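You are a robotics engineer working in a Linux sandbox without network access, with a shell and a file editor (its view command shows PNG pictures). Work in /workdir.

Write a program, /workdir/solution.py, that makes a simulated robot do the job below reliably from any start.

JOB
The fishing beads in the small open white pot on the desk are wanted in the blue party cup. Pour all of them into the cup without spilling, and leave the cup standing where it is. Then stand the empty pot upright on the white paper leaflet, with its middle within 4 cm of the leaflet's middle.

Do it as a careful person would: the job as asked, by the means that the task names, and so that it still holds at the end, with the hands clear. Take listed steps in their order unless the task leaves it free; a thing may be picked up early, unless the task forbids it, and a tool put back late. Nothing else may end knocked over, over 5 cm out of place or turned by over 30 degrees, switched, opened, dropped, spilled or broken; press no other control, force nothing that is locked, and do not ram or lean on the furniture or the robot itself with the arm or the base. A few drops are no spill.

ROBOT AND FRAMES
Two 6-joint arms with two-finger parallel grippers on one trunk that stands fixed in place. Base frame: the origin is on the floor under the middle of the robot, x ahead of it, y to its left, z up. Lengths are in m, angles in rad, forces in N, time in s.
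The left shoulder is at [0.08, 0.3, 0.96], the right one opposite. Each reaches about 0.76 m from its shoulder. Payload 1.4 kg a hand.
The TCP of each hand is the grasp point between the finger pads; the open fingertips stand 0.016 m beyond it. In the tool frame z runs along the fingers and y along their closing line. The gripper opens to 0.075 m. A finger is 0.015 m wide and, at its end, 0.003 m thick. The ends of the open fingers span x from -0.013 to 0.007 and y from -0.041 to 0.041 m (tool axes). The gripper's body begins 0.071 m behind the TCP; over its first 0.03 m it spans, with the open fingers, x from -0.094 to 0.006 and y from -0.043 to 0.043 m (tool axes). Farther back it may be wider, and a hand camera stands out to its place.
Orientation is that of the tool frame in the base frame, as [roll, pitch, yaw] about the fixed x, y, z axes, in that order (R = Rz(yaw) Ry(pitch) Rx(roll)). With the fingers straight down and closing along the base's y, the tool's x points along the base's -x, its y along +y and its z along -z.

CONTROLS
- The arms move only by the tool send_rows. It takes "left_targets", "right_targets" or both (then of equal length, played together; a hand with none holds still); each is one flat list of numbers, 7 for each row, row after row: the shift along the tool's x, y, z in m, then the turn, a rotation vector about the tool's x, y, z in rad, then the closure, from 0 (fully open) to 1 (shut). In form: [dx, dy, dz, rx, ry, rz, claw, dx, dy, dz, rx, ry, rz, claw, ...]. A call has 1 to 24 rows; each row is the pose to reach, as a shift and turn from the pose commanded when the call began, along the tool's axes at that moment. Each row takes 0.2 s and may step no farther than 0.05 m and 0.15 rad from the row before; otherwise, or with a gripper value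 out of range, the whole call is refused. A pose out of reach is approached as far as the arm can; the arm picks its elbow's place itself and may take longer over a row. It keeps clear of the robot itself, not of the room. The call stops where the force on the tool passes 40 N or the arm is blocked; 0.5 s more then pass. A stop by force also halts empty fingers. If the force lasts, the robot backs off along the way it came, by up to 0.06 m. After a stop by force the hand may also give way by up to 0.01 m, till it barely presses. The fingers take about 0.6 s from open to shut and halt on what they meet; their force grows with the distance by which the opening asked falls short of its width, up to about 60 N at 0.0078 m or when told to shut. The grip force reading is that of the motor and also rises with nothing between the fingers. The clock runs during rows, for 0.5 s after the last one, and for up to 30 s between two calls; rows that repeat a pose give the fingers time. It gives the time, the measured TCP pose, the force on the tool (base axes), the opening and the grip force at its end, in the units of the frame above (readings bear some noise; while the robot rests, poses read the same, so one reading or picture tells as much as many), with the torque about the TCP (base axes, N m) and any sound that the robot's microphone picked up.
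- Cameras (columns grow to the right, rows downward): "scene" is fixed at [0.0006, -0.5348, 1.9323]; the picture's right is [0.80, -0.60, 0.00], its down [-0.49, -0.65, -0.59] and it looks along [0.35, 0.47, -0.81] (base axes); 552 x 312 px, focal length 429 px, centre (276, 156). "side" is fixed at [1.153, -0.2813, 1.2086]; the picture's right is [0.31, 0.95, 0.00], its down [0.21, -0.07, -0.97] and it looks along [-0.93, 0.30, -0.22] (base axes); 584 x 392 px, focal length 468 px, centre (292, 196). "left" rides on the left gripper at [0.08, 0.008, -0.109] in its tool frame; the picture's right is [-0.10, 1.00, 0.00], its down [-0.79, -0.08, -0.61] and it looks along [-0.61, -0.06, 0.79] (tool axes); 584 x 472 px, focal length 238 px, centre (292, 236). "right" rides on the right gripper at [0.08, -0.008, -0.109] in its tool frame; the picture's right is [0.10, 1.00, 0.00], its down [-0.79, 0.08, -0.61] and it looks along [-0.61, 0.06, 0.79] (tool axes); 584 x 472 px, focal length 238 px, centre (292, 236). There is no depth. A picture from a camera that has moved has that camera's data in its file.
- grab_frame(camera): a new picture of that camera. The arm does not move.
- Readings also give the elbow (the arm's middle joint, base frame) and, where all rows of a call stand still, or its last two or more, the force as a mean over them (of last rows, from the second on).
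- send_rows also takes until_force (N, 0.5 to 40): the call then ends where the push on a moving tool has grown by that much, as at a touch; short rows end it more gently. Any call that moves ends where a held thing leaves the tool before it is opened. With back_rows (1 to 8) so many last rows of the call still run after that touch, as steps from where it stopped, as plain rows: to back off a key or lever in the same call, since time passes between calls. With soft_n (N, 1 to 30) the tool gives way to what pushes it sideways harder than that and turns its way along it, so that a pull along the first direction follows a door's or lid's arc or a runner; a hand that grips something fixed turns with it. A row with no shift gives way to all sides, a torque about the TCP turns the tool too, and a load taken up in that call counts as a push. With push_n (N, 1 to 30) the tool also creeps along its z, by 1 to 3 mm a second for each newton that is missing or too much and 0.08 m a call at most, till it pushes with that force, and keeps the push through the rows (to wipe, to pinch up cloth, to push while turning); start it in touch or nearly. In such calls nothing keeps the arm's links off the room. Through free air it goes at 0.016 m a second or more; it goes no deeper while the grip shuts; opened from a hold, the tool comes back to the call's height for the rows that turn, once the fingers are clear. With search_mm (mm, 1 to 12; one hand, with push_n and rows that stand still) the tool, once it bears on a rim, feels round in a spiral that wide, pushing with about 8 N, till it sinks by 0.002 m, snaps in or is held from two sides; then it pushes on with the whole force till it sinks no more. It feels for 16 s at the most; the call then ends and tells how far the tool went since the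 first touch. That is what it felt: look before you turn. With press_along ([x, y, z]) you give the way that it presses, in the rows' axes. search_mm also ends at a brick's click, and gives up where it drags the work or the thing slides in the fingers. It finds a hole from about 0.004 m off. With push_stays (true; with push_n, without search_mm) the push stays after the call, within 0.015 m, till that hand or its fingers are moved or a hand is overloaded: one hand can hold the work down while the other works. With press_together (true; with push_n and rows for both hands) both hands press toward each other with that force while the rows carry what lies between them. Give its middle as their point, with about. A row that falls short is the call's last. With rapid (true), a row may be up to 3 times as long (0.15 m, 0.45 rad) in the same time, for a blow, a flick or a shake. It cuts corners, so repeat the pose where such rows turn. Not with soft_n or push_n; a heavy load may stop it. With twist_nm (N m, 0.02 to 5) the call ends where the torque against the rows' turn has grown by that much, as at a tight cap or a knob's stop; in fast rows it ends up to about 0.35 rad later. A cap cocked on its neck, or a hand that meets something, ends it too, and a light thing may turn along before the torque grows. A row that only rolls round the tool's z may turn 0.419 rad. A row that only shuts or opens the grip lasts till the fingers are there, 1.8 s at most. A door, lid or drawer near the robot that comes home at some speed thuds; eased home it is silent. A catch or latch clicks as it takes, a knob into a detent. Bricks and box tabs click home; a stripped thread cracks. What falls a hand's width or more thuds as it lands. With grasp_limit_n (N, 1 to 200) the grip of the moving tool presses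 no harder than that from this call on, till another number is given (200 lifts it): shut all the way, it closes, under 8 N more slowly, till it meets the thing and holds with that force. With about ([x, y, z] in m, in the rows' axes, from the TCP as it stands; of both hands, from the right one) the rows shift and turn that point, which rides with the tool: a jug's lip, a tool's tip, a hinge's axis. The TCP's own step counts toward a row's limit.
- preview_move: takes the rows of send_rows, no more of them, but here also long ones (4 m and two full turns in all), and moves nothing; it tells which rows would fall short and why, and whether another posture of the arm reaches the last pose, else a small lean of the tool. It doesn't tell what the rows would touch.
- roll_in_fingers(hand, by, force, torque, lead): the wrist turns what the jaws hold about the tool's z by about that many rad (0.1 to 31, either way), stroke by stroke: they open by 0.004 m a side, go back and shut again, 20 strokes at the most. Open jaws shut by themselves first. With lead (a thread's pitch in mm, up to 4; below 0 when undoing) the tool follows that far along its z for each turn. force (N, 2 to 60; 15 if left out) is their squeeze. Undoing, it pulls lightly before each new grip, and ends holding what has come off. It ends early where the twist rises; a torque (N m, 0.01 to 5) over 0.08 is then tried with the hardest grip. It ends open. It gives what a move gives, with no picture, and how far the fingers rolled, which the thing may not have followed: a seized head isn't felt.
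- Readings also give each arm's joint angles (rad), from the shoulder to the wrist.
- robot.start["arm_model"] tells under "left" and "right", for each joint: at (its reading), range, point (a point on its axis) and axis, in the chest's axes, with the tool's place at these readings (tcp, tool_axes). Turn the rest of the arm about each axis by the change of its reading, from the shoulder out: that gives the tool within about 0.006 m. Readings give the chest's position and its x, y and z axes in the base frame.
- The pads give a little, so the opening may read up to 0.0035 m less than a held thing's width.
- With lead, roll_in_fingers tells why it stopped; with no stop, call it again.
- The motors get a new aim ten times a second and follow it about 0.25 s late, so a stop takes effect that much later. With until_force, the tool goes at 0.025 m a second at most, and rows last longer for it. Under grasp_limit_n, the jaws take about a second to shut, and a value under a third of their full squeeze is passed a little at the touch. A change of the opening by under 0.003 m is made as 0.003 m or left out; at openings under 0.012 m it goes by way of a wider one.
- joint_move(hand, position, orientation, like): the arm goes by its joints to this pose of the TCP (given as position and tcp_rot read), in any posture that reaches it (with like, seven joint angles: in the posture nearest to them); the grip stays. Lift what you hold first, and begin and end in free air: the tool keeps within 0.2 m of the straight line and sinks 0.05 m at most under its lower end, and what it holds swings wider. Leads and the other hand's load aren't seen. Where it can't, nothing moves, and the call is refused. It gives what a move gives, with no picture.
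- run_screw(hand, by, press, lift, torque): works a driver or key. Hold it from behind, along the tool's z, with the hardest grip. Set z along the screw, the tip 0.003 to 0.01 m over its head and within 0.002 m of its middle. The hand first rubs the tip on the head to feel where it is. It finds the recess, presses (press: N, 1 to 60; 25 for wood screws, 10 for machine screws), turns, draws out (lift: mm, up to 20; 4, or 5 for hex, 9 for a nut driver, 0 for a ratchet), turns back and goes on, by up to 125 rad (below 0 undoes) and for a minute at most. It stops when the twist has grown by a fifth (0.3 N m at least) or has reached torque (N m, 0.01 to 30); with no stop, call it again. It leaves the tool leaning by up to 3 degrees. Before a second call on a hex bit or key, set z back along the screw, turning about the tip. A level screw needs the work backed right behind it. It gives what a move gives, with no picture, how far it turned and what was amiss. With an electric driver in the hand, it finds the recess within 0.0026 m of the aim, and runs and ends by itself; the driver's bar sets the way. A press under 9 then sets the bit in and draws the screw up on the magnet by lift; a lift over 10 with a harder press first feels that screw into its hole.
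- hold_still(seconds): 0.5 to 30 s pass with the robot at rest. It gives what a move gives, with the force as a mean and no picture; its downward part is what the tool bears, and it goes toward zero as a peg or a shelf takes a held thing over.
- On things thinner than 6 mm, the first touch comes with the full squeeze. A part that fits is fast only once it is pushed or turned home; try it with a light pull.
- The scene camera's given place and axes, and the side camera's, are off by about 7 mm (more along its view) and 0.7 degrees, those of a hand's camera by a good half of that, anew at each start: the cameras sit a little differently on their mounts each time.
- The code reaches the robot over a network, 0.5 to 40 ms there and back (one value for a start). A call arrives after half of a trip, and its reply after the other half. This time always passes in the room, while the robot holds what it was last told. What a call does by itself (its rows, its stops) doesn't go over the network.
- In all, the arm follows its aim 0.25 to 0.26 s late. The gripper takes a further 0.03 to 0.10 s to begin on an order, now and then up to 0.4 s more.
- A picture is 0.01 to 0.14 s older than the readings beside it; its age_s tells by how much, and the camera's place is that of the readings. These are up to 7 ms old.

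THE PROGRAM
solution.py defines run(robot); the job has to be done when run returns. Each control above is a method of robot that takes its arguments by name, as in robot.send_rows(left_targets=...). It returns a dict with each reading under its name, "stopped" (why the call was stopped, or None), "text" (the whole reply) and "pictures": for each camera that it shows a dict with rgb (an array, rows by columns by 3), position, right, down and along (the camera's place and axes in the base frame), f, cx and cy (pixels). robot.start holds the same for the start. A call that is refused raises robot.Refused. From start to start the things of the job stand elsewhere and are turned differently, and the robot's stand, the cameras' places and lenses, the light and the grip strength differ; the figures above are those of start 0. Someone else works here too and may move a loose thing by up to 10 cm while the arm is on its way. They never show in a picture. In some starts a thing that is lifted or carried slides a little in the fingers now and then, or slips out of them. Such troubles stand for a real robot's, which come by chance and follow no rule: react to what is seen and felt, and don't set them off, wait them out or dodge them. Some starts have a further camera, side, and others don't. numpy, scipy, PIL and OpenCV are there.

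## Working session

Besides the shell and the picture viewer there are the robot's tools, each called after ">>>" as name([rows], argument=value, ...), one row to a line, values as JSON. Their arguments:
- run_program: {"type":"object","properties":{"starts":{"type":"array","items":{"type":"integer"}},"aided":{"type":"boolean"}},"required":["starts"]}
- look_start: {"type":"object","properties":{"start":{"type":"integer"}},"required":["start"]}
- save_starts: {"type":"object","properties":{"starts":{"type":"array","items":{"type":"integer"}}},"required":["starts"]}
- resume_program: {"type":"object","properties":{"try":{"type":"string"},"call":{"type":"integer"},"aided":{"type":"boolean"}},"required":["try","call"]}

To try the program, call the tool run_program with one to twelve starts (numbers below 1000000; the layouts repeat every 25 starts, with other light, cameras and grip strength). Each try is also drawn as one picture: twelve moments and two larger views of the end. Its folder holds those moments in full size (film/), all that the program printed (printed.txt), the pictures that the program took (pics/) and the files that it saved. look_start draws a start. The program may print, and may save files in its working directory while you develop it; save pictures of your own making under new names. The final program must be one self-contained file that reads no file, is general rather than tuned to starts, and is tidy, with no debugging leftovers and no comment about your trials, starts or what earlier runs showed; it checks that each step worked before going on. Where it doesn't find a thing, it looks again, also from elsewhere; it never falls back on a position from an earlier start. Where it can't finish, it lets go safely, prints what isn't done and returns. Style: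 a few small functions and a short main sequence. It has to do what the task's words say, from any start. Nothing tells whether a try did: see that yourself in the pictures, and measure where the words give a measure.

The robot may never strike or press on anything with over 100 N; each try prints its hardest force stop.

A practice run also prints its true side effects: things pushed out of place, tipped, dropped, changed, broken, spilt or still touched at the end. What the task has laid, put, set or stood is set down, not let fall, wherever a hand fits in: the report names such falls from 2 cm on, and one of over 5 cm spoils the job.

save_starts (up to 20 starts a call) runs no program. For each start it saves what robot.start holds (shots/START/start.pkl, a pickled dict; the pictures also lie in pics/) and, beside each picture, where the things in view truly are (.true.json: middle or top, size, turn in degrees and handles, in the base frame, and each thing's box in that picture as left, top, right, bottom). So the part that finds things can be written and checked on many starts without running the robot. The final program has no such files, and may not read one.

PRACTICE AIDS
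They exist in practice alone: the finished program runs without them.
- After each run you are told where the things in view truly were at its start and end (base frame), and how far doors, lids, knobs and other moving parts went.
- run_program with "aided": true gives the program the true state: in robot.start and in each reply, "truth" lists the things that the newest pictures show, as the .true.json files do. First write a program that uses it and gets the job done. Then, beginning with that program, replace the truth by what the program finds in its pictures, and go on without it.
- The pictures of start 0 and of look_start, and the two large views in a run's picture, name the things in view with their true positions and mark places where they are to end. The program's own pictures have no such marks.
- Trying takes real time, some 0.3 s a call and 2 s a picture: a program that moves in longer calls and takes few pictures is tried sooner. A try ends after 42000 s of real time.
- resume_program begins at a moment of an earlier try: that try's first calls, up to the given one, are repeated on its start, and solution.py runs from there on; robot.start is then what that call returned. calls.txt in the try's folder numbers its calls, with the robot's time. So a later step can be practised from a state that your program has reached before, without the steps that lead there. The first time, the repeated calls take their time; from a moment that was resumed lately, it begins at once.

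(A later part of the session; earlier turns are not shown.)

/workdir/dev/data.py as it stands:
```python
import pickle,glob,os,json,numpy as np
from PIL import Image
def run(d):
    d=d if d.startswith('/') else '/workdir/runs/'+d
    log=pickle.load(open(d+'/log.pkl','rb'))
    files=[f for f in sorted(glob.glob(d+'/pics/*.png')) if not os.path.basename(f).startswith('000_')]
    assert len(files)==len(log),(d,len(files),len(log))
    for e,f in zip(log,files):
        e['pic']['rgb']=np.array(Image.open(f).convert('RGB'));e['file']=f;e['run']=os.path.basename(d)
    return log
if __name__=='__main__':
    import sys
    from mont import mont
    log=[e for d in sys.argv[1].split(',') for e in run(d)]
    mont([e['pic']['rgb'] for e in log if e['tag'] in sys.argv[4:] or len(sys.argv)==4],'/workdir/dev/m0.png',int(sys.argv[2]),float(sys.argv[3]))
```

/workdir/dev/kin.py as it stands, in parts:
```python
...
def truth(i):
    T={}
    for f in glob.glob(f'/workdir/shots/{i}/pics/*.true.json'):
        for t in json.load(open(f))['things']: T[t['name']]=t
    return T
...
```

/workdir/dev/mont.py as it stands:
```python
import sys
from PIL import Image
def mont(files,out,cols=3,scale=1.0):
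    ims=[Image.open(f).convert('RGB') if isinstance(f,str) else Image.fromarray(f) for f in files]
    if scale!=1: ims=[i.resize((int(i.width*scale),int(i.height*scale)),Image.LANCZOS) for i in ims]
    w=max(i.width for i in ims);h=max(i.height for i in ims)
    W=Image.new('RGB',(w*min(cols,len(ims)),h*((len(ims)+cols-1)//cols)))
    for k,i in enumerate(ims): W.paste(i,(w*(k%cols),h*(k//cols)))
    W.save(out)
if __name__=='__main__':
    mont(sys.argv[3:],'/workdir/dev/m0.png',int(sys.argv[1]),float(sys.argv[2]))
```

View /workdir/dev/m0.png

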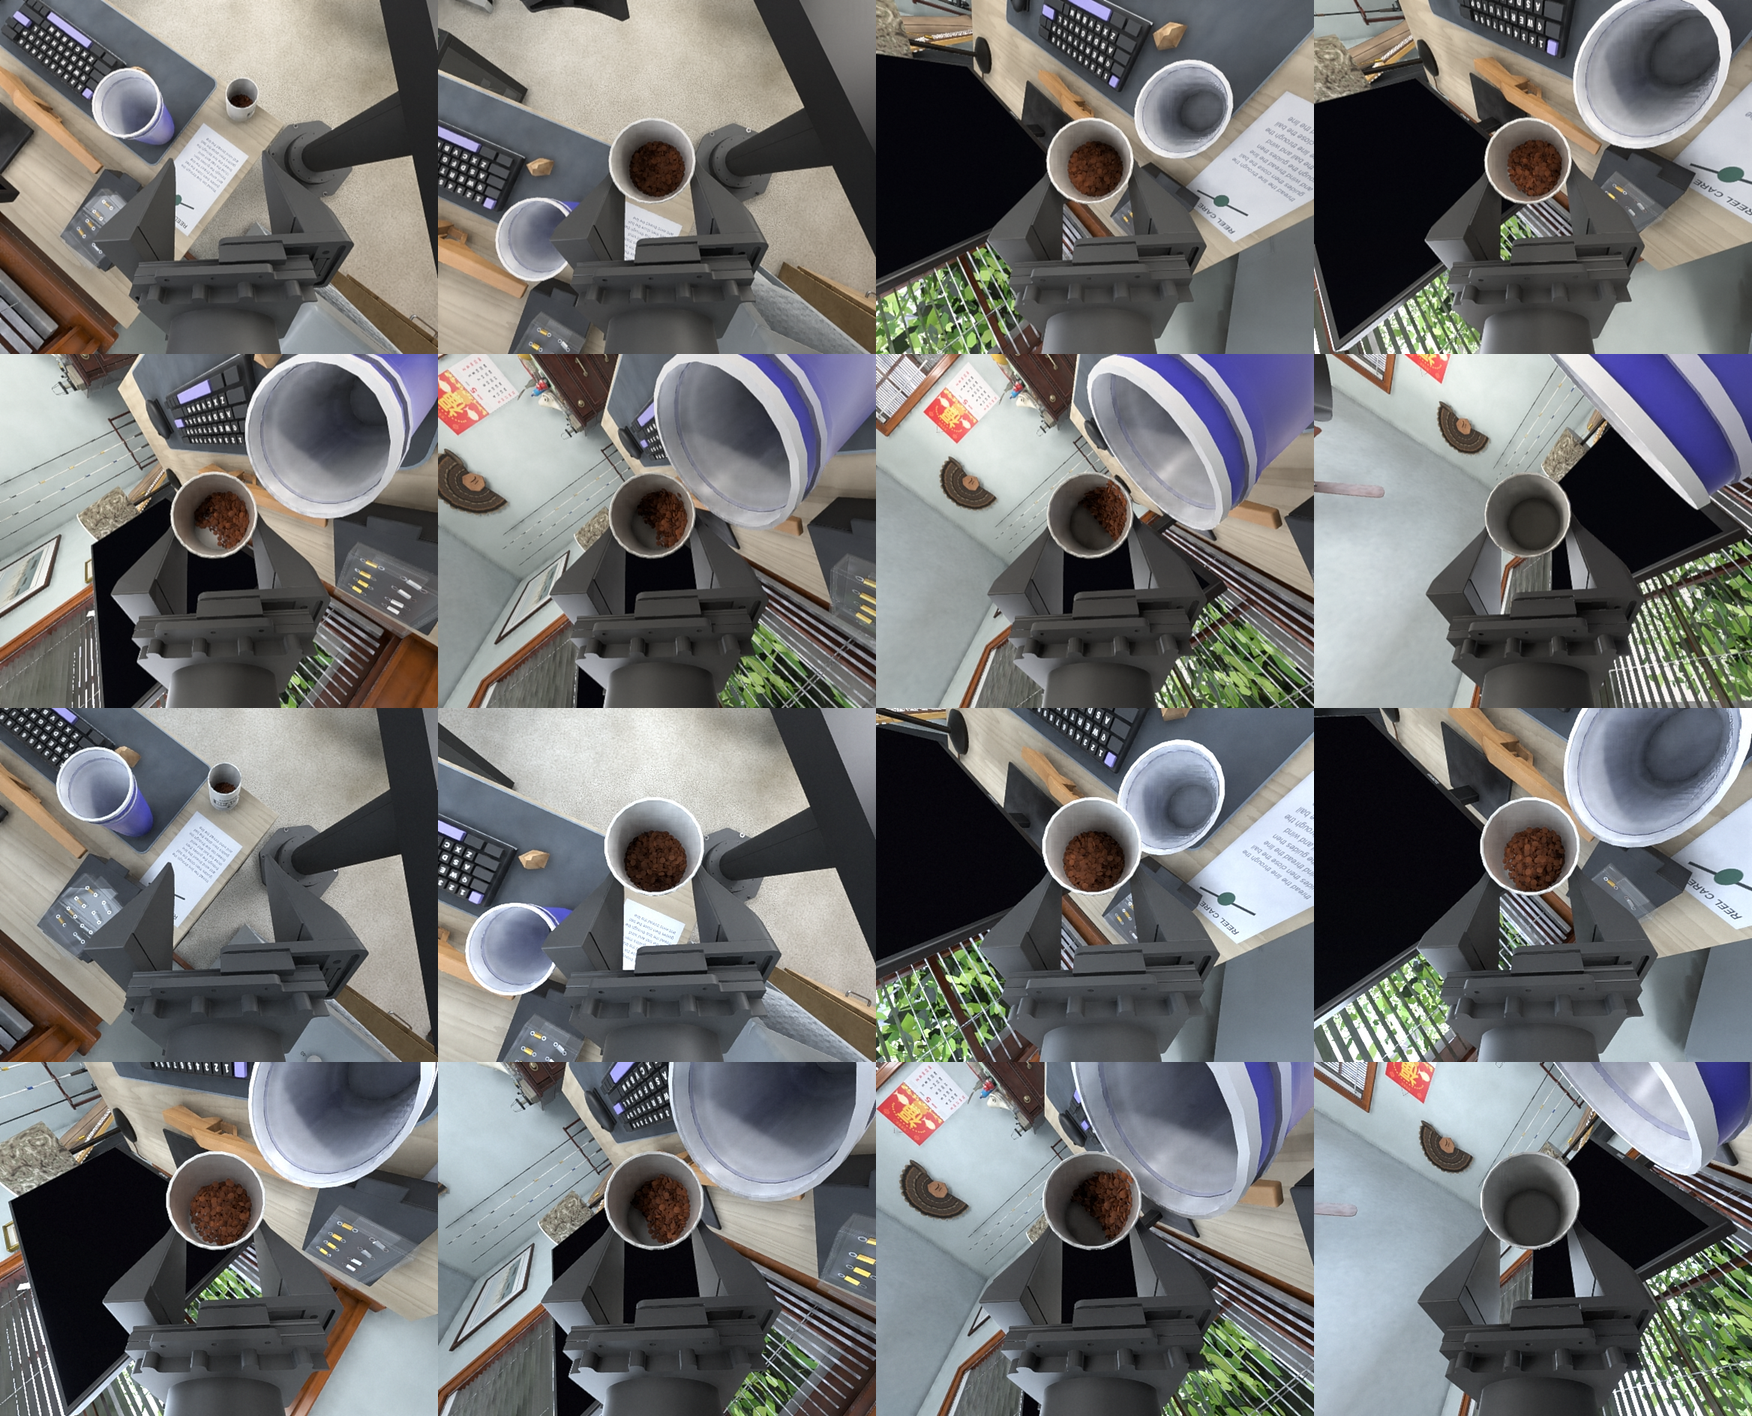

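```bash
cd /workdir/dev; cat > /tmp/v.py <<'E'
import sys; sys.path.insert(0,'/workdir/dev')
import data,numpy as np
from mont import mont
L=data.run('007_start9')
ims=[e['pic']['rgb'][:300,220:] for e in L if e['tag'] in('tau45','tau62','tau74','tau86')]
mont(ims,'/workdir/dev/m0.png',2,2)
for e in L:
    if e['tag'] in('lookB','tau74'):
        for k,v in e['truth'].items(): print(v)
        print({k:v for k,v in e['pic'].items() if k!='rgb'})
E
python3 /tmp/v.py; python3 - <<'E'
import sys; sys.path.insert(0,'/workdir/dev')
import kin
for i in range(25):
    t=kin.truth(i); 
    t=t if isinstance(t,dict) else {x['name']:x for x in t}
    print(i,[(t[n].get('size'),t[n].get('turn')) for n in('blue party cup','bead pot','reel leaflet') if n in t])
E
```

```text
{'name': 'bead pot', 'centre': [0.433, -0.048, 0.79], 'size': [0.056, 0.056, 0.06], 'yaw': -104.0, 'tilt': 0, 'foot_top_z': [0.76, 0.82]}
{'name': 'blue party cup', 'centre': [0.603, -0.029, 0.822], 'size': [0.096, 0.091, 0.118], 'yaw': -136.0, 'tilt': 0, 'foot_top_z': [0.763, 0.881]}
{'name': 'reel leaflet', 'centre': [0.541, 0.081, 0.761], 'size': [0.115, 0.2, 0.001], 'yaw': -45.0, 'tilt': 0, 'foot_top_z': [0.76, 0.761]}
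{'name': 'humidity dial', 'centre': [0.359, 0.433, 0.798], 'handles': [[0.359, 0.433, 0.801]], 'moves': 'turns', 'axis': [0.0, 0.0, -1.0], 'pivot': [0.359, 0.433, 0.79], 'now': 0.0, 'shut_open': [0.0, 180.0]}
{'name': 'tan stone', 'centre': [0.639, -0.152, 0.778], 'size': [0.05, 0.035, 0.03], 'yaw': -25.0, 'tilt': 0, 'foot_top_z': [0.763, 0.793]}
{'name': 'silver swivel', 'centre': [0.719, 0.184, 0.812], 'size': [0.024, 0.006, 0.006], 'yaw': -49.0, 'tilt': 1, 'foot_top_z': [0.809, 0.815]}
{'name': 'control key', 'centre': [0.684, -0.182, 0.783], 'handles': [[0.684, -0.182, 0.786]], 'moves': 'slides', 'axis': [0.0, 0.0, -1.0], 'now': -0.0, 'shut_open': [0.0, 0.003]}
{'name': 'alt key', 'centre': [0.709, -0.207, 0.783], 'handles': [[0.709, -0.207, 0.786]], 'moves': 'slides', 'axis': [0.0, 0.0, -1.0], 'now': -0.0, 'shut_open': [0.0, 0.003]}
{'name': 'left shift key', 'centre': [0.701, -0.168, 0.783], 'handles': [[0.701, -0.168, 0.786]], 'moves': 'slides', 'axis': [0.0, 0.0, -1.0], 'now': -0.0, 'shut_open': [0.0, 0.003]}
{'name': 'clear swivel box lid', 'centre': [0.704, 0.146, 0.827], 'handles': [[0.659, 0.109, 0.828]], 'moves': 'turns', 'axis': [-0.63, 0.78, 0.0], 'pivot': [0.752, 0.185, 0.826], 'now': -0.0, 'shut_open': [0.0, 110.0]}
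{'name': 'clear swivel box', 'centre': [0.707, 0.149, 0.816], 'size': [0.085, 0.11, 0.018], 'yaw': -51.0, 'tilt': 1, 'foot_top_z': [0.806, 0.825]}
{'name': 'z key', 'centre': [0.723, -0.19, 0.783], 'handles': [[0.723, -0.19, 0.786]], 'moves': 'slides', 'axis': [0.0, 0.0, -1.0], 'now': -0.0, 'shut_open': [0.0, 0.003]}
{'name': 'black reel case lid', 'centre': [0.703, 0.134, 0.805], 'handles': [[0.651, 0.074, 0.805]], 'moves': 'turns', 'axis': [-0.75, 0.66, 0.0], 'pivot': [0.756, 0.195, 0.804], 'now': -0.0, 'shut_open': [0.0, 110.0]}
{'name': 'caps key', 'centre': [0.713, -0.151, 0.783], 'handles': [[0.713, -0.151, 0.786]], 'moves': 'slides', 'axis': [0.0, 0.0, -1.0], 'now': -0.0, 'shut_open': [0.0, 0.003]}
{'name': 'x key', 'centre': [0.736, -0.203, 0.783], 'handles': [[0.736, -0.203, 0.786]], 'moves': 'slides', 'axis': [0.0, 0.0, -1.0], 'now': -0.0, 'shut_open': [0.0, 0.003]}
{'name': 'black reel case', 'centre': [0.705, 0.137, 0.781], 'size': [0.11, 0.15, 0.042], 'yaw': -41.0, 'tilt': 1, 'foot_top_z': [0.76, 0.803]}
{'name': 'gold swivel', 'centre': [0.746, 0.153, 0.812], 'size': [0.024, 0.006, 0.006], 'yaw': -57.0, 'tilt': 1, 'foot_top_z': [0.809, 0.815]}
{'position': array([0.4701, 0.0988, 1.1088]), 'right': array([-0.9856,  0.1509, -0.0765]), 'down': array([ 0.154 ,  0.9874, -0.036 ]), 'along': array([ 0.0701, -0.0473, -0.9964]), 'f': 237.8, 'cx': 292.0, 'cy': 236.0, 'age_s': 0.039}
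{'name': 'bead pot', 'centre': [0.647, -0.035, 0.941], 'size': [0.056, 0.056, 0.06], 'yaw': -98.0, 'tilt': 73, 'foot_top_z': [0.896, 0.985]}
{'name': 'blue party cup', 'centre': [0.603, -0.029, 0.822], 'size': [0.096, 0.091, 0.118], 'yaw': -136.0, 'tilt': 0, 'foot_top_z': [0.763, 0.881]}
{'name': 'reel leaflet', 'centre': [0.541, 0.081, 0.761], 'size': [0.115, 0.2, 0.001], 'yaw': -45.0, 'tilt': 0, 'foot_top_z': [0.76, 0.761]}
{'name': 'humidity dial', 'centre': [0.359, 0.433, 0.798], 'handles': [[0.359, 0.433, 0.801]], 'moves': 'turns', 'axis': [0.0, 0.0, -1.0], 'pivot': [0.359, 0.433, 0.79], 'now': 0.0, 'shut_open': [0.0, 180.0]}
{'name': 'tan stone', 'centre': [0.639, -0.152, 0.778], 'size': [0.05, 0.035, 0.03], 'yaw': -25.0, 'tilt': 0, 'foot_top_z': [0.763, 0.793]}
{'name': 'silver swivel', 'centre': [0.67, 0.14, 0.813], 'size': [0.024, 0.006, 0.006], 'yaw': -66.0, 'tilt': 1, 'foot_top_z': [0.81, 0.816]}
{'name': 'control key', 'centre': [0.684, -0.182, 0.783], 'handles': [[0.684, -0.182, 0.786]], 'moves': 'slides', 'axis': [0.0, 0.0, -1.0], 'now': -0.0, 'shut_open': [0.0, 0.003]}
{'name': 'alt key', 'centre': [0.709, -0.207, 0.783], 'handles': [[0.709, -0.207, 0.786]], 'moves': 'slides', 'axis': [0.0, 0.0, -1.0], 'now': -0.0, 'shut_open': [0.0, 0.003]}
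{'name': 'left shift key', 'centre': [0.701, -0.168, 0.783], 'handles': [[0.701, -0.168, 0.786]], 'moves': 'slides', 'axis': [0.0, 0.0, -1.0], 'now': -0.0, 'shut_open': [0.0, 0.003]}
{'name': 'clear swivel box lid', 'centre': [0.704, 0.146, 0.827], 'handles': [[0.659, 0.109, 0.828]], 'moves': 'turns', 'axis': [-0.63, 0.78, 0.0], 'pivot': [0.752, 0.185, 0.826], 'now': -0.0, 'shut_open': [0.0, 110.0]}
{'name': 'clear swivel box', 'centre': [0.707, 0.149, 0.816], 'size': [0.085, 0.11, 0.018], 'yaw': -51.0, 'tilt': 1, 'foot_top_z': [0.806, 0.825]}
{'name': 'z key', 'centre': [0.723, -0.19, 0.783], 'handles': [[0.723, -0.19, 0.786]], 'moves': 'slides', 'axis': [0.0, 0.0, -1.0], 'now': -0.0, 'shut_open': [0.0, 0.003]}
{'name': 'black reel case lid', 'centre': [0.703, 0.134, 0.805], 'handles': [[0.651, 0.074, 0.805]], 'moves': 'turns', 'axis': [-0.75, 0.66, 0.0], 'pivot': [0.756, 0.195, 0.804], 'now': -0.0, 'shut_open': [0.0, 110.0]}
{'name': 'caps key', 'centre': [0.713, -0.151, 0.783], 'handles': [[0.713, -0.151, 0.786]], 'moves': 'slides', 'axis': [0.0, 0.0, -1.0], 'now': -0.0, 'shut_open': [0.0, 0.003]}
{'name': 'x key', 'centre': [0.736, -0.203, 0.783], 'handles': [[0.736, -0.203, 0.786]], 'moves': 'slides', 'axis': [0.0, 0.0, -1.0], 'now': -0.0, 'shut_open': [0.0, 0.003]}
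{'name': 'black reel case', 'centre': [0.705, 0.137, 0.781], 'size': [0.11, 0.15, 0.042], 'yaw': -41.0, 'tilt': 1, 'foot_top_z': [0.76, 0.803]}
{'name': 'gold swivel', 'centre': [0.713, 0.127, 0.813], 'size': [0.024, 0.006, 0.006], 'yaw': -50.0, 'tilt': 1, 'foot_top_z': [0.81, 0.816]}
{'name': 'tab key', 'centre': [0.725, -0.135, 0.783], 'handles': [[0.725, -0.135, 0.786]], 'moves': 'slides', 'axis': [0.0, 0.0, -1.0], 'now': -0.0, 'shut_open': [0.0, 0.003]}
{'name': 'escape key', 'centre': [0.738, -0.12, 0.783], 'handles': [[0.738, -0.12, 0.786]], 'moves': 'slides', 'axis': [0.0, 0.0, -1.0], 'now': -0.0, 'shut_open': [0.0, 0.003]}
{'name': 'a key', 'centre': [0.733, -0.171, 0.783], 'handles': [[0.733, -0.171, 0.786]], 'moves': 'slides', 'axis': [0.0, 0.0, -1.0], 'now': -0.0, 'shut_open': [0.0, 0.003]}
{'name': 'q key', 'centre': [0.742, -0.153, 0.783], 'handles': [[0.742, -0.153, 0.786]], 'moves': 'slides', 'axis': [0.0, 0.0, -1.0], 'now': -0.0, 'shut_open': [0.0, 0.003]}
{'name': '1 key', 'centre': [0.752, -0.134, 0.783], 'handles': [[0.752, -0.134, 0.786]], 'moves': 'slides', 'axis': [0.0, 0.0, -1.0], 'now': -0.0, 'shut_open': [0.0, 0.003]}
{'position': array([ 0.5173, -0.0236,  0.9844]), 'right': array([-0.1551,  0.6476, -0.7461]), 'down': array([0.2253, 0.7585, 0.6115]), 'along': array([ 0.9618, -0.0732, -0.2636]), 'f': 237.8, 'cx': 292.0, 'cy': 236.0, 'age_s': 0.031}
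0 [([0.096, 0.091, 0.118], None), ([0.056, 0.056, 0.06], None), ([0.115, 0.2, 0.001], None)]
1 [([0.096, 0.091, 0.118], None), ([0.056, 0.056, 0.06], None), ([0.115, 0.2, 0.001], None)]
2 [([0.096, 0.091, 0.118], None), ([0.056, 0.056, 0.06], None), ([0.115, 0.2, 0.001], None)]
3 [([0.096, 0.091, 0.118], None), ([0.056, 0.056, 0.06], None), ([0.115, 0.2, 0.001], None)]
4 [([0.096, 0.091, 0.118], None), ([0.056, 0.056, 0.06], None), ([0.115, 0.2, 0.001], None)]
5 [([0.096, 0.091, 0.118], None), ([0.056, 0.056, 0.06], None), ([0.115, 0.2, 0.001], None)]
6 [([0.096, 0.091, 0.118], None), ([0.056, 0.056, 0.06], None), ([0.115, 0.2, 0.001], None)]
7 [([0.096, 0.091, 0.118], None), ([0.056, 0.056, 0.06], None), ([0.115, 0.2, 0.001], None)]
8 [([0.096, 0.091, 0.118], None), ([0.056, 0.056, 0.06], None), ([0.115, 0.2, 0.001], None)]
9 [([0.096, 0.091, 0.118], None), ([0.056, 0.056, 0.06], None), ([0.115, 0.2, 0.001], None)]
10 [([0.096, 0.091, 0.118], None), ([0.056, 0.056, 0.06], None), ([0.115, 0.2, 0.001], None)]
11 [([0.096, 0.091, 0.118], None), ([0.056, 0.056, 0.06], None), ([0.115, 0.2, 0.001], None)]
12 [([0.096, 0.091, 0.118], None), ([0.056, 0.056, 0.06], None), ([0.115, 0.2, 0.001], None)]
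13 [([0.096, 0.091, 0.118], None), ([0.056, 0.056, 0.06], None), ([0.115, 0.2, 0.001], None)]
14 [([0.096, 0.091, 0.118], None), ([0.056, 0.056, 0.06], None), ([0.115, 0.2, 0.001], None)]
15 [([0.096, 0.091, 0.118], None), ([0.056, 0.056, 0.06], None), ([0.115, 0.2, 0.001], None)]
16 [([0.096, 0.091, 0.118], None), ([0.056, 0.056, 0.06], None), ([0.115, 0.2, 0.001], None)]
17 [([0.096, 0.091, 0.118], None), ([0.056, 0.056, 0.06], None), ([0.115, 0.2, 0.001], None)]
18 [([0.096, 0.091, 0.118], None), ([0.056, 0.056, 0.06], None), ([0.115, 0.2, 0.001], None)]
19 [([0.096, 0.091, 0.118], None), ([0.056, 0.056, 0.06], None), ([0.115, 0.2, 0.001], None)]
20 [([0.096, 0.091, 0.118], None), ([0.056, 0.056, 0.06], None), ([0.115, 0.2, 0.001], None)]
21 [([0.096, 0.091, 0.118], None), ([0.056, 0.056, 0.06], None), ([0.115, 0.2, 0.001], None)]
22 [([0.096, 0.091, 0.118], None), ([0.056, 0.056, 0.06], None), ([0.115, 0.2, 0.001], None)]
23 [([0.096, 0.091, 0.118], None), ([0.056, 0.056, 0.06], None), ([0.115, 0.2, 0.001], None)]
24 [([0.096, 0.091, 0.118], None), ([0.056, 0.056, 0.06], None), ([0.115, 0.2, 0.001], None)]
```

View /workdir/dev/m0.png

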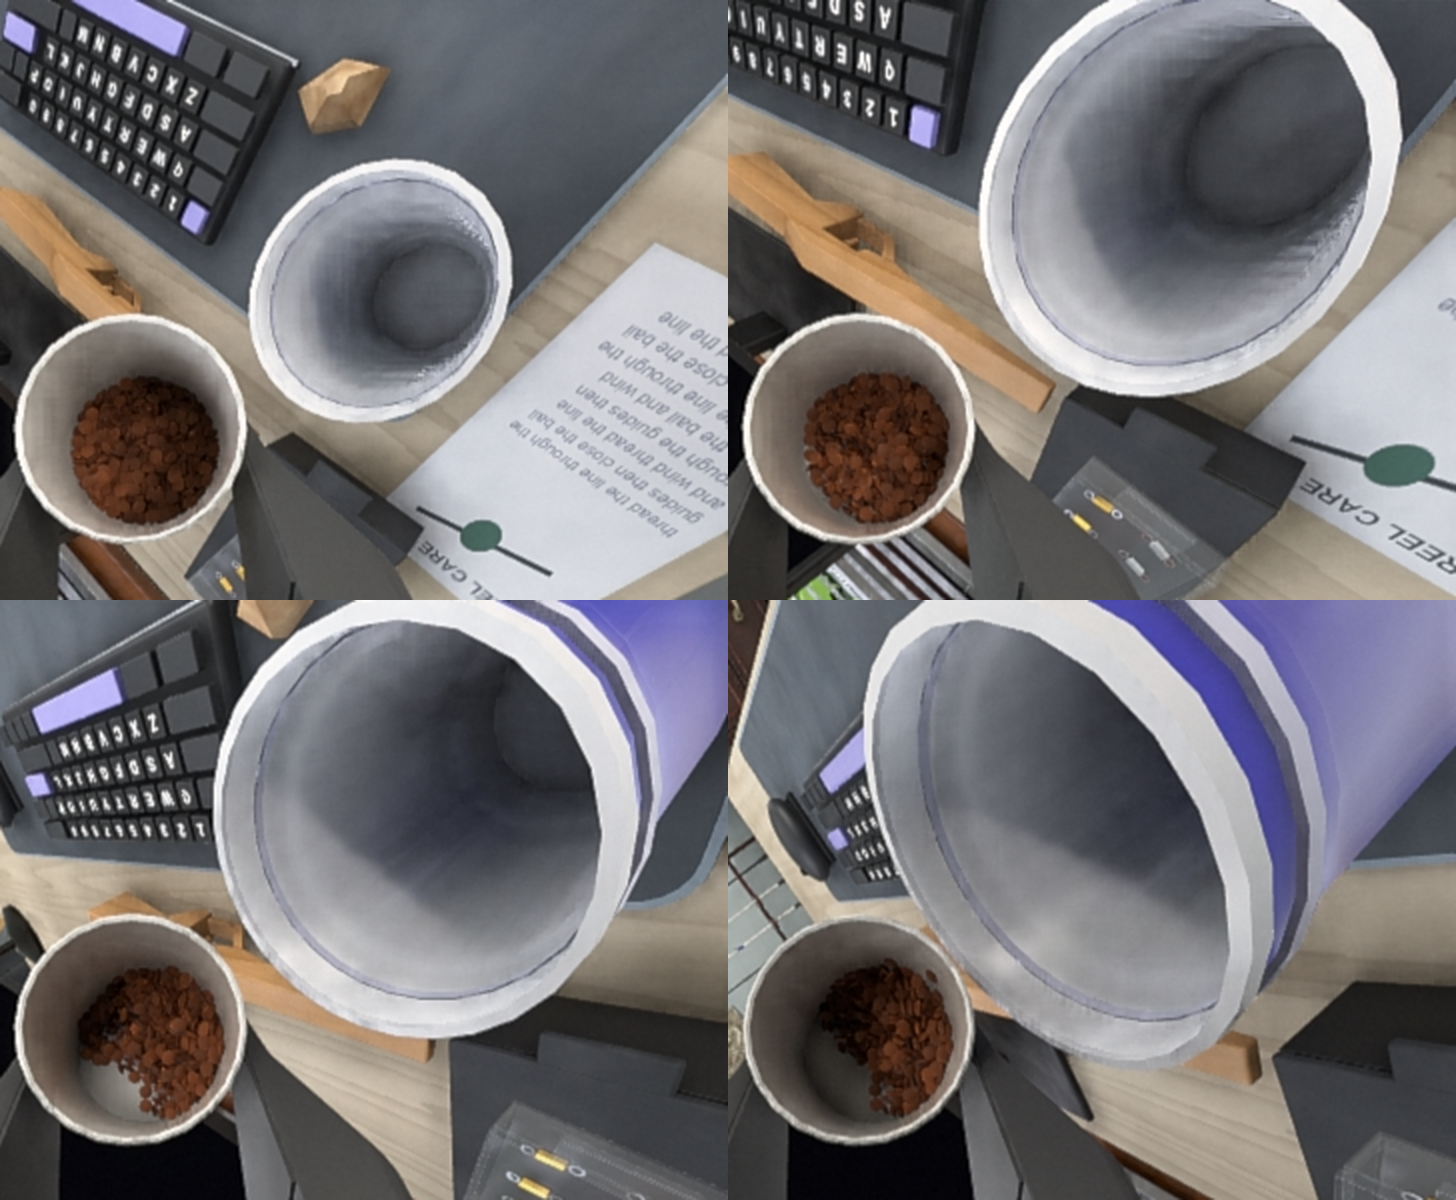

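```bash
cd /workdir/dev; nproc; cat > vis.py <<'E'
import cv2, numpy as np
from scipy.spatial.transform import Rotation as Rot
UP=np.array([0,0,1.])
POT_R,POT_H,CUP_R,CUP_H=.028,.06,.0465,.118
RNG=np.random.default_rng(0)
def rv(v): return Rot.from_rotvec(v).as_matrix()
def project(pic, points):
    local = (points - pic["position"]) @ np.c_[pic["right"], pic["down"], pic["along"]]
    return local[..., :2] / np.maximum(local[..., 2:], 0.01) * pic["f"] + [pic["cx"], pic["cy"]]
def ring(radius, height=0.0, angles=np.linspace(0, 2*np.pi, 41)):
    return np.stack(np.broadcast_arrays(radius*np.cos(angles), radius*np.sin(angles), height), -1)

def pot_outline(eye, blur):
    half = blur/238*np.linalg.norm(eye, axis=1, keepdims=True)
    return [(ring(0.0272+half), [25, 0]), (ring(0.0272-half), [-25, 0])]

def cup_outline(eye, blur):
    wall = lambda z: CW[0] + CW[1]*z
    facing = np.arctan2(eye[:, 1:2], eye[:, :1])
    half = np.arccos(np.clip(wall(eye[:, 2:]) / np.hypot(eye[:, :1], eye[:, 1:2]), 0, 1))
    z = np.r_[np.linspace(-0.025, -0.116, 8), np.full(5, -0.116), np.linspace(-0.116, -0.025, 8)]
    side = np.r_[np.full(7, -1), np.linspace(-1, 1, 7), np.full(7, 1)]
    return [(ring(CW[2], -0.002), [15, 0]), (ring(CW[3], 0, facing+np.linspace(-2,2,21)), [-15, 0]), (ring(wall(z), z, facing+half*side), [0, 8])]
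CW=[0.0435,0.125,0.0465,0.0425]

def leaflet_outline(eye, blur):
    corners = np.array([[1, -1, 0], [1, 1, 0], [-1, 1, 0], [-1, -1, 0], [1, -1, 0]]) * [0.0575, 0.1, 0]
    return [(np.concatenate([np.linspace(a, b, 17)[:-1] for a, b in zip(corners, corners[1:])]+[corners[:1]]), [15, 15])]

def gradients(pic, blur):
    log = cv2.GaussianBlur(np.log(pic["rgb"].astype(np.float32) + 15), (0, 0), blur)
    light, blue = log.min(2), log[..., 2] - log[..., :2].mean(2)
    return np.dstack([g*blur for f in (light, blue) for g in np.gradient(f)])

def match(pic, edges, blur, free, outline, poses):
    R = rv(poses[:, 3:]*[1,1,0]) @ rv(poses[:, 3:]*UP)
    eye = np.einsum("nij,ni->nj", R, pic["position"] - poses[:, :3])
    hits, seen = [], []
    for line, (light, blue) in outline(eye, blur):
        uv = project(pic, line @ R.transpose(0, 2, 1) + poses[:, None, :3]).astype(np.float32)
        mid, run = (uv[:, 1:] + uv[:, :-1]) / 2, np.diff(uv, axis=1)
        length = np.linalg.norm(run, axis=2)
        g = cv2.remap(edges, mid, None, cv2.INTER_LINEAR)
        g = light*g[..., :2] + blue*g[..., 2:]
        size = np.linalg.norm(g, axis=2)
        ok = cv2.remap(free, mid, None, cv2.INTER_NEAREST)*(length>0.01)
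        agree = (g[..., 1]*run[..., 1] - g[..., 0]*run[..., 0]) / (length*size+1e-6)
        hits.append(ok*np.maximum(agree,0)**POW*size/(size+HALF))
        seen.append(ok)
    return np.hstack(hits).mean(1), np.hstack(seen).mean(1)
POW=6;HALF=.5

def fit(pic, free, outline, guess, spread, draws=20000, blurs=(3,1.5), size=200):
    guess, spread = np.array(guess, float), np.array(spread, float)
    score = lambda x: match(pic, edges, blur, free, outline, guess + spread*x)[0] - 0.005*(x**2).sum(1)
    x = RNG.normal(size=(draws, 6))*(spread>0)
    for blur in blurs:
        edges = gradients(pic, blur)
        s = score(x)
        best = np.argsort(-s)[:size]
        x, s = x[best], s[best]
        for k in range(40):
            step = np.minimum(1,np.array([.01,.01,.01,.06,.06,.1])/(spread+1e-9))*(spread>0)*blur/3
            a, b = RNG.integers(size, size=(2, size))
            lead = np.argsort(-s)[RNG.integers(size//8, size=size)]
            if k<20: trial = x + step*RNG.normal(size=x.shape)*RNG.uniform(.1,.8,(size,1))
            else: trial = x[lead] + RNG.uniform(0.1, 0.8, (size, 1))*(x[a] - x[b]) if blur==blurs[-1] else x+step*RNG.normal(size=x.shape)*.15
            t = score(trial)
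            x[t > s], s[t > s] = trial[t > s], t[t > s]
    pose = guess + spread*x[s.argmax()]
    hit, seen = match(pic, edges, blur, free, outline, pose[None])
    return pose, hit[0]/max(seen[0], 1e-6), seen[0]

TH=np.radians(50)
AXIS=np.array([np.cos(TH),0,-np.sin(TH)])
AHEAD=np.array([np.sin(TH),0,np.cos(TH)])
GRIP=np.c_[AHEAD,np.cross(AXIS,AHEAD),AXIS]
def in_frame(pic,p,R):
    return dict(pic,position=(pic['position']-p)@R,**{k:pic[k]@R for k in('right','down','along')})
def free_view(pic, pose, opening, rim=None):
    p,R=pose
    w=opening/2
    free=np.ones(pic['rgb'].shape[:2],np.uint8)
    parts=[np.array([[x,s*y,z] for x,y,z in ((.008,w+.004,.017),(.008,w,.017),(.01,w+.031,-.058),(.012,w-.012,-.058),(.012,w+.028,-.075),(.012,0,-.075))]) for s in(-1,1)]
    parts+=[np.array([[x,s*y,z] for s in(-1,1) for x,y,z in((.012,.06,-.062),(.0,.06,-.14),(-.094,.06,-.1))])]
    if rim is not None: parts+=[(rim+ring(POT_R+.001))@GRIP.T]
    for part in parts:
        cv2.fillConvexPoly(free,cv2.convexHull(project(pic,p+part@R.T).round().astype(np.int32)),0)
    return cv2.erode(free,np.ones((7,7),np.uint8))

def overlay(pic,outline,pose,im=None,col=(255,0,0),s=1):
    im=pic['rgb'].copy() if im is None else im
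    R=rv(pose[3:]*[1,1,0])@rv(pose[3:]*UP)
    eye=(R.T@(pic['position']-pose[:3]))[None]
    for line,_ in outline(eye,1):
        for u in project(pic,line.reshape(-1,3)@R.T+pose[:3]):
            if np.abs(u).max()<3000: cv2.circle(im,tuple(int(v) for v in np.round((u+.5)*s-.5)),1,col,-1)
    return im
E
cat > e5.py <<'E'
import data,glob,time,sys
from vis import *
from mont import mont
from multiprocessing import Pool
np.set_printoptions(precision=1,suppress=True,linewidth=150)
def one(d):
    o=d[-11:];ims=[]
    for e in data.run(d):
        if e['tag'] not in ('lookA','lookB'):continue
        pic=e['pic'];im=pic['rgb'].copy()
        free=free_view(pic,e['pose'],e['opening'])
        for n,outl,dz,sp,bl in(('bead pot',pot_outline,.03,[.12,.15,.015,0,0,0],(2,1.2)),('blue party cup',cup_outline,.059,[.12,.15,.015,.05,.05,0],(4,1.5)),('reel leaflet',leaflet_outline,0,[.12,.15,.015,.05,.05,2],(4,1.5))):
            c=np.array(e['truth'][n]['centre'])+[0,0,dz]
            t=time.time()
            pose,q,seen=fit(pic,free,outl,np.r_[.5,0,c[2],0,0,0],sp,draws=30000,blurs=bl)
            o+=f" | {((pose[:3]-c)*1000).round().astype(int)} {q:.2f}/{seen:.2f}"
            overlay(pic,outl,pose,im)
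        im[free==0]//=2;ims.append(im[:400])
    return o+' %.1f'%(time.time()-t),ims
r=Pool(4).map(one,sorted(glob.glob('/workdir/runs/00[67]*')))
for o,_ in r:print(o)
mont([i for _,ims in r[:6] for i in ims],'m0.png',4,.75)
E
OMP_NUM_THREADS=1 python3 e5.py
```

```text
2
006_start14 | [-92 245  -4] 0.28/1.00 | [-105  154    0] 0.20/1.00 | [11  6  1] 0.69/1.00 | [ 6 -4  7] 0.60/1.00 | [-10   4  30] 0.74/1.00 | [  8 -10   1] 0.75/0.72 1.5
006_start22 | [-96 218   0] 0.30/1.00 | [-135  180   10] 0.19/1.00 | [ -7  -2 -12] 0.65/1.00 | [-4  1  2] 0.56/1.00 | [-15  17  -8] 0.70/1.00 | [-52 -23 -22] 0.52/1.00 0.7
/006_start3 | [-12  10   8] 0.53/1.00 | [-21 216  -3] 0.23/1.00 | [-13   0   3] 0.69/1.00 | [-6 10  9] 0.63/1.00 | [-14  13  16] 0.64/1.00 | [276 -23  12] 0.51/1.00 1.4
/007_start1 | [-11   5  -5] 0.60/1.00 | [-20  -2  -8] 0.64/0.50 | [-5 -6 -4] 0.73/1.00 | [-5  2  2] 0.63/1.00 | [-23   1  18] 0.73/1.00 | [ 1 -9  2] 0.75/0.70 1.1
007_start10 | [ 1  6 17] 0.62/1.00 | [-5 12 19] 0.67/0.53 | [-2 -5  7] 0.70/0.86 | [ 2  2 16] 0.64/1.00 | [-5 11 28] 0.67/1.00 | [-291   28   -7] 0.69/0.67 0.6
007_start11 | [10  5  4] 0.62/1.00 | [ 4  3 -2] 0.68/0.44 | [10  0  8] 0.74/0.92 | [11 -3  7] 0.69/1.00 | [-5  8 30] 0.74/1.00 | [11 -7  6] 0.84/0.55 1.0
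007_start15 | [-9 -2 14] 0.56/1.00 | [-18   1  12] 0.69/0.66 | [-12 -15  -2] 0.67/0.97 | [-4  3 17] 0.59/1.00 | [-16   0  12] 0.73/1.00 | [-9 -7 -3] 0.79/0.59 0.6
007_start21 | [0 4 5] 0.57/1.00 | [-11   9  19] 0.71/0.61 | [ 7 -2  9] 0.69/0.84 | [ 6 -1  9] 0.64/1.00 | [-7  4 30] 0.66/1.00 | [-272   77   15] 0.70/0.66 1.3
/007_start5 | [ 0  3 -3] 0.59/1.00 | [-6 17 -9] 0.71/0.54 | [ -3   0 -11] 0.74/1.00 | [-1  2 -2] 0.63/1.00 | [-10  14   6] 0.71/1.00 | [-31 -37 -44] 0.70/0.81 0.8
/007_start6 | [7 2 9] 0.56/1.00 | [-10   8  25] 0.72/0.79 | [10 -7  8] 0.68/0.88 | [ 8 -4  9] 0.64/1.00 | [-11  -1  27] 0.75/1.00 | [-352   70   17] 0.66/0.72 0.5
/007_start9 | [-6  3 -9] 0.57/1.00 | [-15   7   2] 0.68/0.72 | [ -4  -4 -11] 0.74/0.92 | [ 0  2 -2] 0.63/1.00 | [-12   2  10] 0.68/1.00 | [ 1 -4 -9] 0.84/0.56 0.5
```

View /workdir/dev/m0.png

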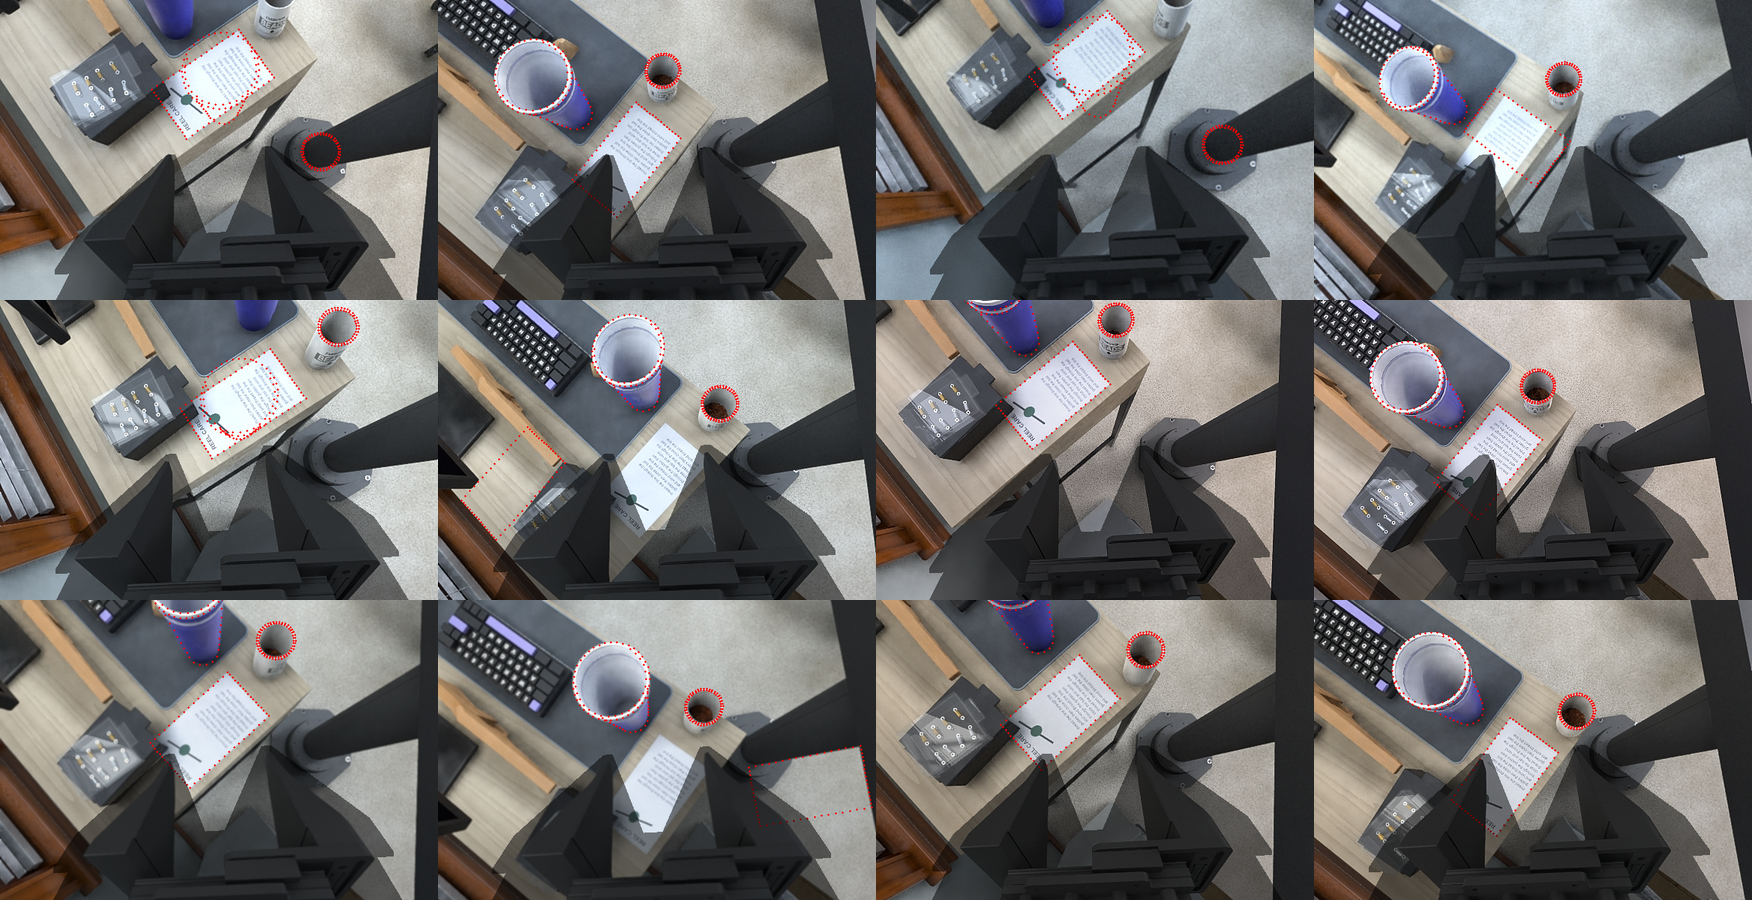

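```bash
cd /workdir/dev; cat > /tmp/v.py <<'E'
import sys; sys.path.insert(0,'/workdir/dev')
import data,numpy as np
from vis import *
from mont import mont
ims=[]
for d in ('007_start5','007_start1','006_start14','006_start3','007_start9','007_start11'):
  for e in data.run(d):
    if e['tag']!='lookA':continue
    pic=e['pic'];free=free_view(pic,e['pose'],e['opening'])
    c=np.array(e['truth']['reel leaflet']['centre'])
    pose,q,seen=fit(pic,free,leaflet_outline,np.r_[c,0,0,-np.pi/4],[.02,.02,.02,.05,.05,.1],draws=3000,blurs=(3,1))
    R=rv(pose[3:]*[1,1,0])@rv(pose[3:]*UP)
    X,Y=np.meshgrid(np.arange(-70,70,.5)/1000,np.arange(-115,115,.5)/1000)
    uv=project(pic,np.dstack([X,Y,0*X])@R.T+pose[:3]).astype(np.float32)
    im=cv2.remap(pic['rgb'],uv,None,cv2.INTER_CUBIC);ims.append(im)
    g=im.astype(float);m=(g[...,1]-g[...,0]>18)&(g[...,1]<130)&(abs(X)<.03)&(Y>0.02)&(Y<.09)
    print(d,np.degrees(pose[3:]).round(1),q,X[m].mean(),Y[m].mean(),np.sqrt(m.sum()/np.pi)*.5,X[m].std()*2,Y[m].std()*2)
mont(ims,'/workdir/dev/m0.png',6,1)
E
python3 /tmp/v.py
```

```text
007_start5 [  0.1   1.3 -43.9] 0.7242270708084106 0.0038951545530492896 0.05783208020050125 9.759827531288622 0.008891453829344071 0.01087880345653651
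007_start1 [ -0.3  -1.2 -48. ] 0.7195260524749756 0.004899778924097273 0.057112380250552694 10.391661507567063 0.00936382759913616 0.011542572764911704
006_start14 [  1.4  -2.6 -45.1] 0.6736024618148804 0.003647788983708301 0.05794065166795965 10.127949487567884 0.009221285491971747 0.011207778781091849
006_start3 [  0.5   2.  -48. ] 0.680516242980957 0.004317472698907957 0.05764196567862715 10.1004117996201 0.009432788536164766 0.01118643069340327
007_start9 [  1.6  -0.6 -47.1] 0.7207997855493578 0.0027919200695047785 0.05844135534317984 9.570458178655073 0.008631748895166855 0.010627945636252587
007_start11 [ -0.4  -2.4 -45.4] 0.7283022605766685 0.004255172413793104 0.05719094827586207 9.607802401865856 0.008654273205109725 0.010686674744407015
```

View /workdir/dev/m0.png

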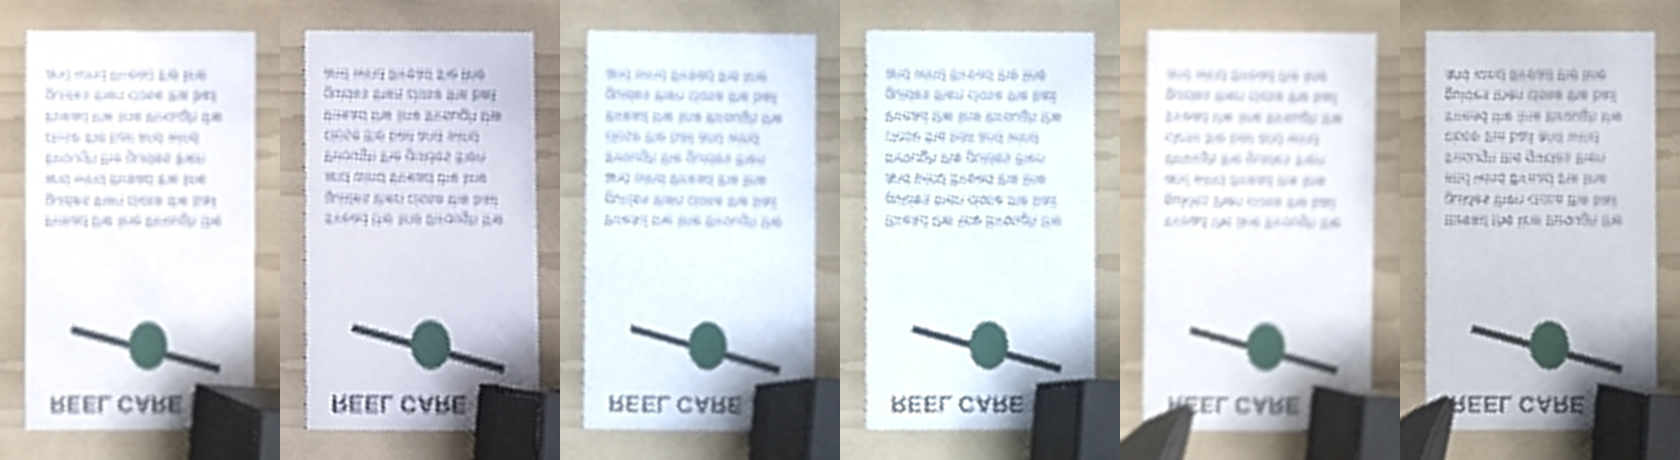

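```bash
cd /workdir/dev; python3 - <<'E'
s=open('vis.py').read()
s=s.replace("""+[corners[:1]]), [15, 15])]""","""+[corners[:1]]), [15, 15]), (ring(1)*[.0095,.012,0]+[.004,.0575,0],[-8,0])]""")
open('vis.py','w').write(s)
E
cat > e6.py <<'E'
import data,glob,time,sys
from vis import *
from mont import mont
from multiprocessing import Pool
np.set_printoptions(precision=1,suppress=True,linewidth=150)
def one(d):
    o=d[-11:];ims=[]
    for e in data.run(d):
        if e['tag'] not in ('lookA','lookB','over','mid','end') or e['cam']!='left':continue
        pic=e['pic'];im=pic['rgb'].copy()
        free=free_view(pic,e['pose'],e['opening'],np.array([0,0,.028]) if e['tag'] in('over','mid') else None)
        for n,outl,dz,sp,bl in(('reel leaflet',leaflet_outline,0,[.1,.1,.015,.05,.05,3],(4,1.5)),):
            c=np.array(e['truth'][n]['centre'])+[0,0,dz]
            t=time.time()
            pose,q,seen=fit(pic,free,outl,np.r_[.5,0.05,c[2],0,0,0],sp,draws=30000,blurs=bl)
            o+=f" | {((pose[:3]-c)*1000).round().astype(int)} {q:.2f}/{seen:.2f}"
            overlay(pic,outl,pose,im)
        im[free==0]//=2
        if e['tag'] in('over','mid','end'):ims.append(im[:400])
    return o+' %.1f'%(time.time()-t),ims
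r=Pool(2).map(one,sorted(glob.glob('/workdir/runs/00[67]*')))
for o,_ in r:print(o)
mont([i for _,ims in r[3:7] for i in ims],'m0.png',3,.75)
E
OMP_NUM_THREADS=1 python3 e6.py
```

```text
006_start14 | [11  6 -1] 0.70/1.00 | [ 9 -7 11] 0.43/0.82 | [ 51 -95  24] 0.27/0.91 | [-64 -43  27] 0.30/0.83 | [10  1  1] 0.67/1.00 0.8
006_start22 | [ -7  -1 -12] 0.68/1.00 | [-51 -22 -21] 0.36/1.00 | [-96 -58  12] 0.28/0.85 | [-82 -66 -14] 0.27/0.83 | [-8 -3 -6] 0.64/1.00 0.9
/006_start3 | [-13   0   2] 0.70/1.00 | [-5  0 -1] 0.75/0.50 | [322 -83  -4] 0.32/1.00 | [-76 -33  24] 0.38/0.77 | [-13   0   1] 0.66/1.00 0.8
/007_start1 | [-5 -7 -5] 0.72/1.00 | [ 1 -8  4] 0.44/0.82 | [ -3  -4 -10] 0.71/0.90 | [ -6 -72 -13] 0.28/0.79 | [-1 -3 -6] 0.71/1.00 0.8
007_start10 | [-1 -3  8] 0.71/0.90 | [ -64 -106   10] 0.38/0.95 | [-1  0  9] 0.69/0.91 | [-44 -35 -10] 0.53/0.49 | [ 0  1 11] 0.69/1.00 0.7
007_start11 | [11  0  7] 0.73/0.95 | [12 -8  5] 0.42/0.72 | [12  4  2] 0.73/0.91 | [-66 -48  29] 0.30/0.80 | [13  3  3] 0.72/1.00 0.8
007_start15 | [-10 -12   0] 0.70/0.96 | [-93 -88   4] 0.33/1.00 | [ -8 -12   3] 0.69/0.95 | [ 177 -171    6] 0.26/1.00 | [-8 -8  2] 0.67/1.00 0.7
007_start21 | [ 8 -3  6] 0.70/0.89 | [  96 -215   -9] 0.30/1.00 | [4 2 0] 0.67/0.92 | [-88 -56  22] 0.34/0.85 | [7 0 1] 0.67/1.00 0.8
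/007_start5 | [ -3   0 -11] 0.73/1.00 | [-65 -72   1] 0.37/0.85 | [ 1  0 -8] 0.71/0.91 | [-75 -46  16] 0.30/0.79 | [ 2 -1 -5] 0.70/1.00 0.8
/007_start6 | [11 -7  6] 0.68/0.92 | [-70 -89  17] 0.36/0.83 | [10  0  4] 0.65/0.93 | [-29 -43 -26] 0.46/0.57 | [11 -1  2] 0.66/1.00 0.9
/007_start9 | [ -4  -3 -10] 0.73/0.95 | [ -4 -66 -14] 0.35/0.95 | [ -3  -1 -12] 0.71/0.91 | [ -3 -69 -17] 0.30/0.78 | [ -1  -1 -10] 0.73/1.00 1.0
```

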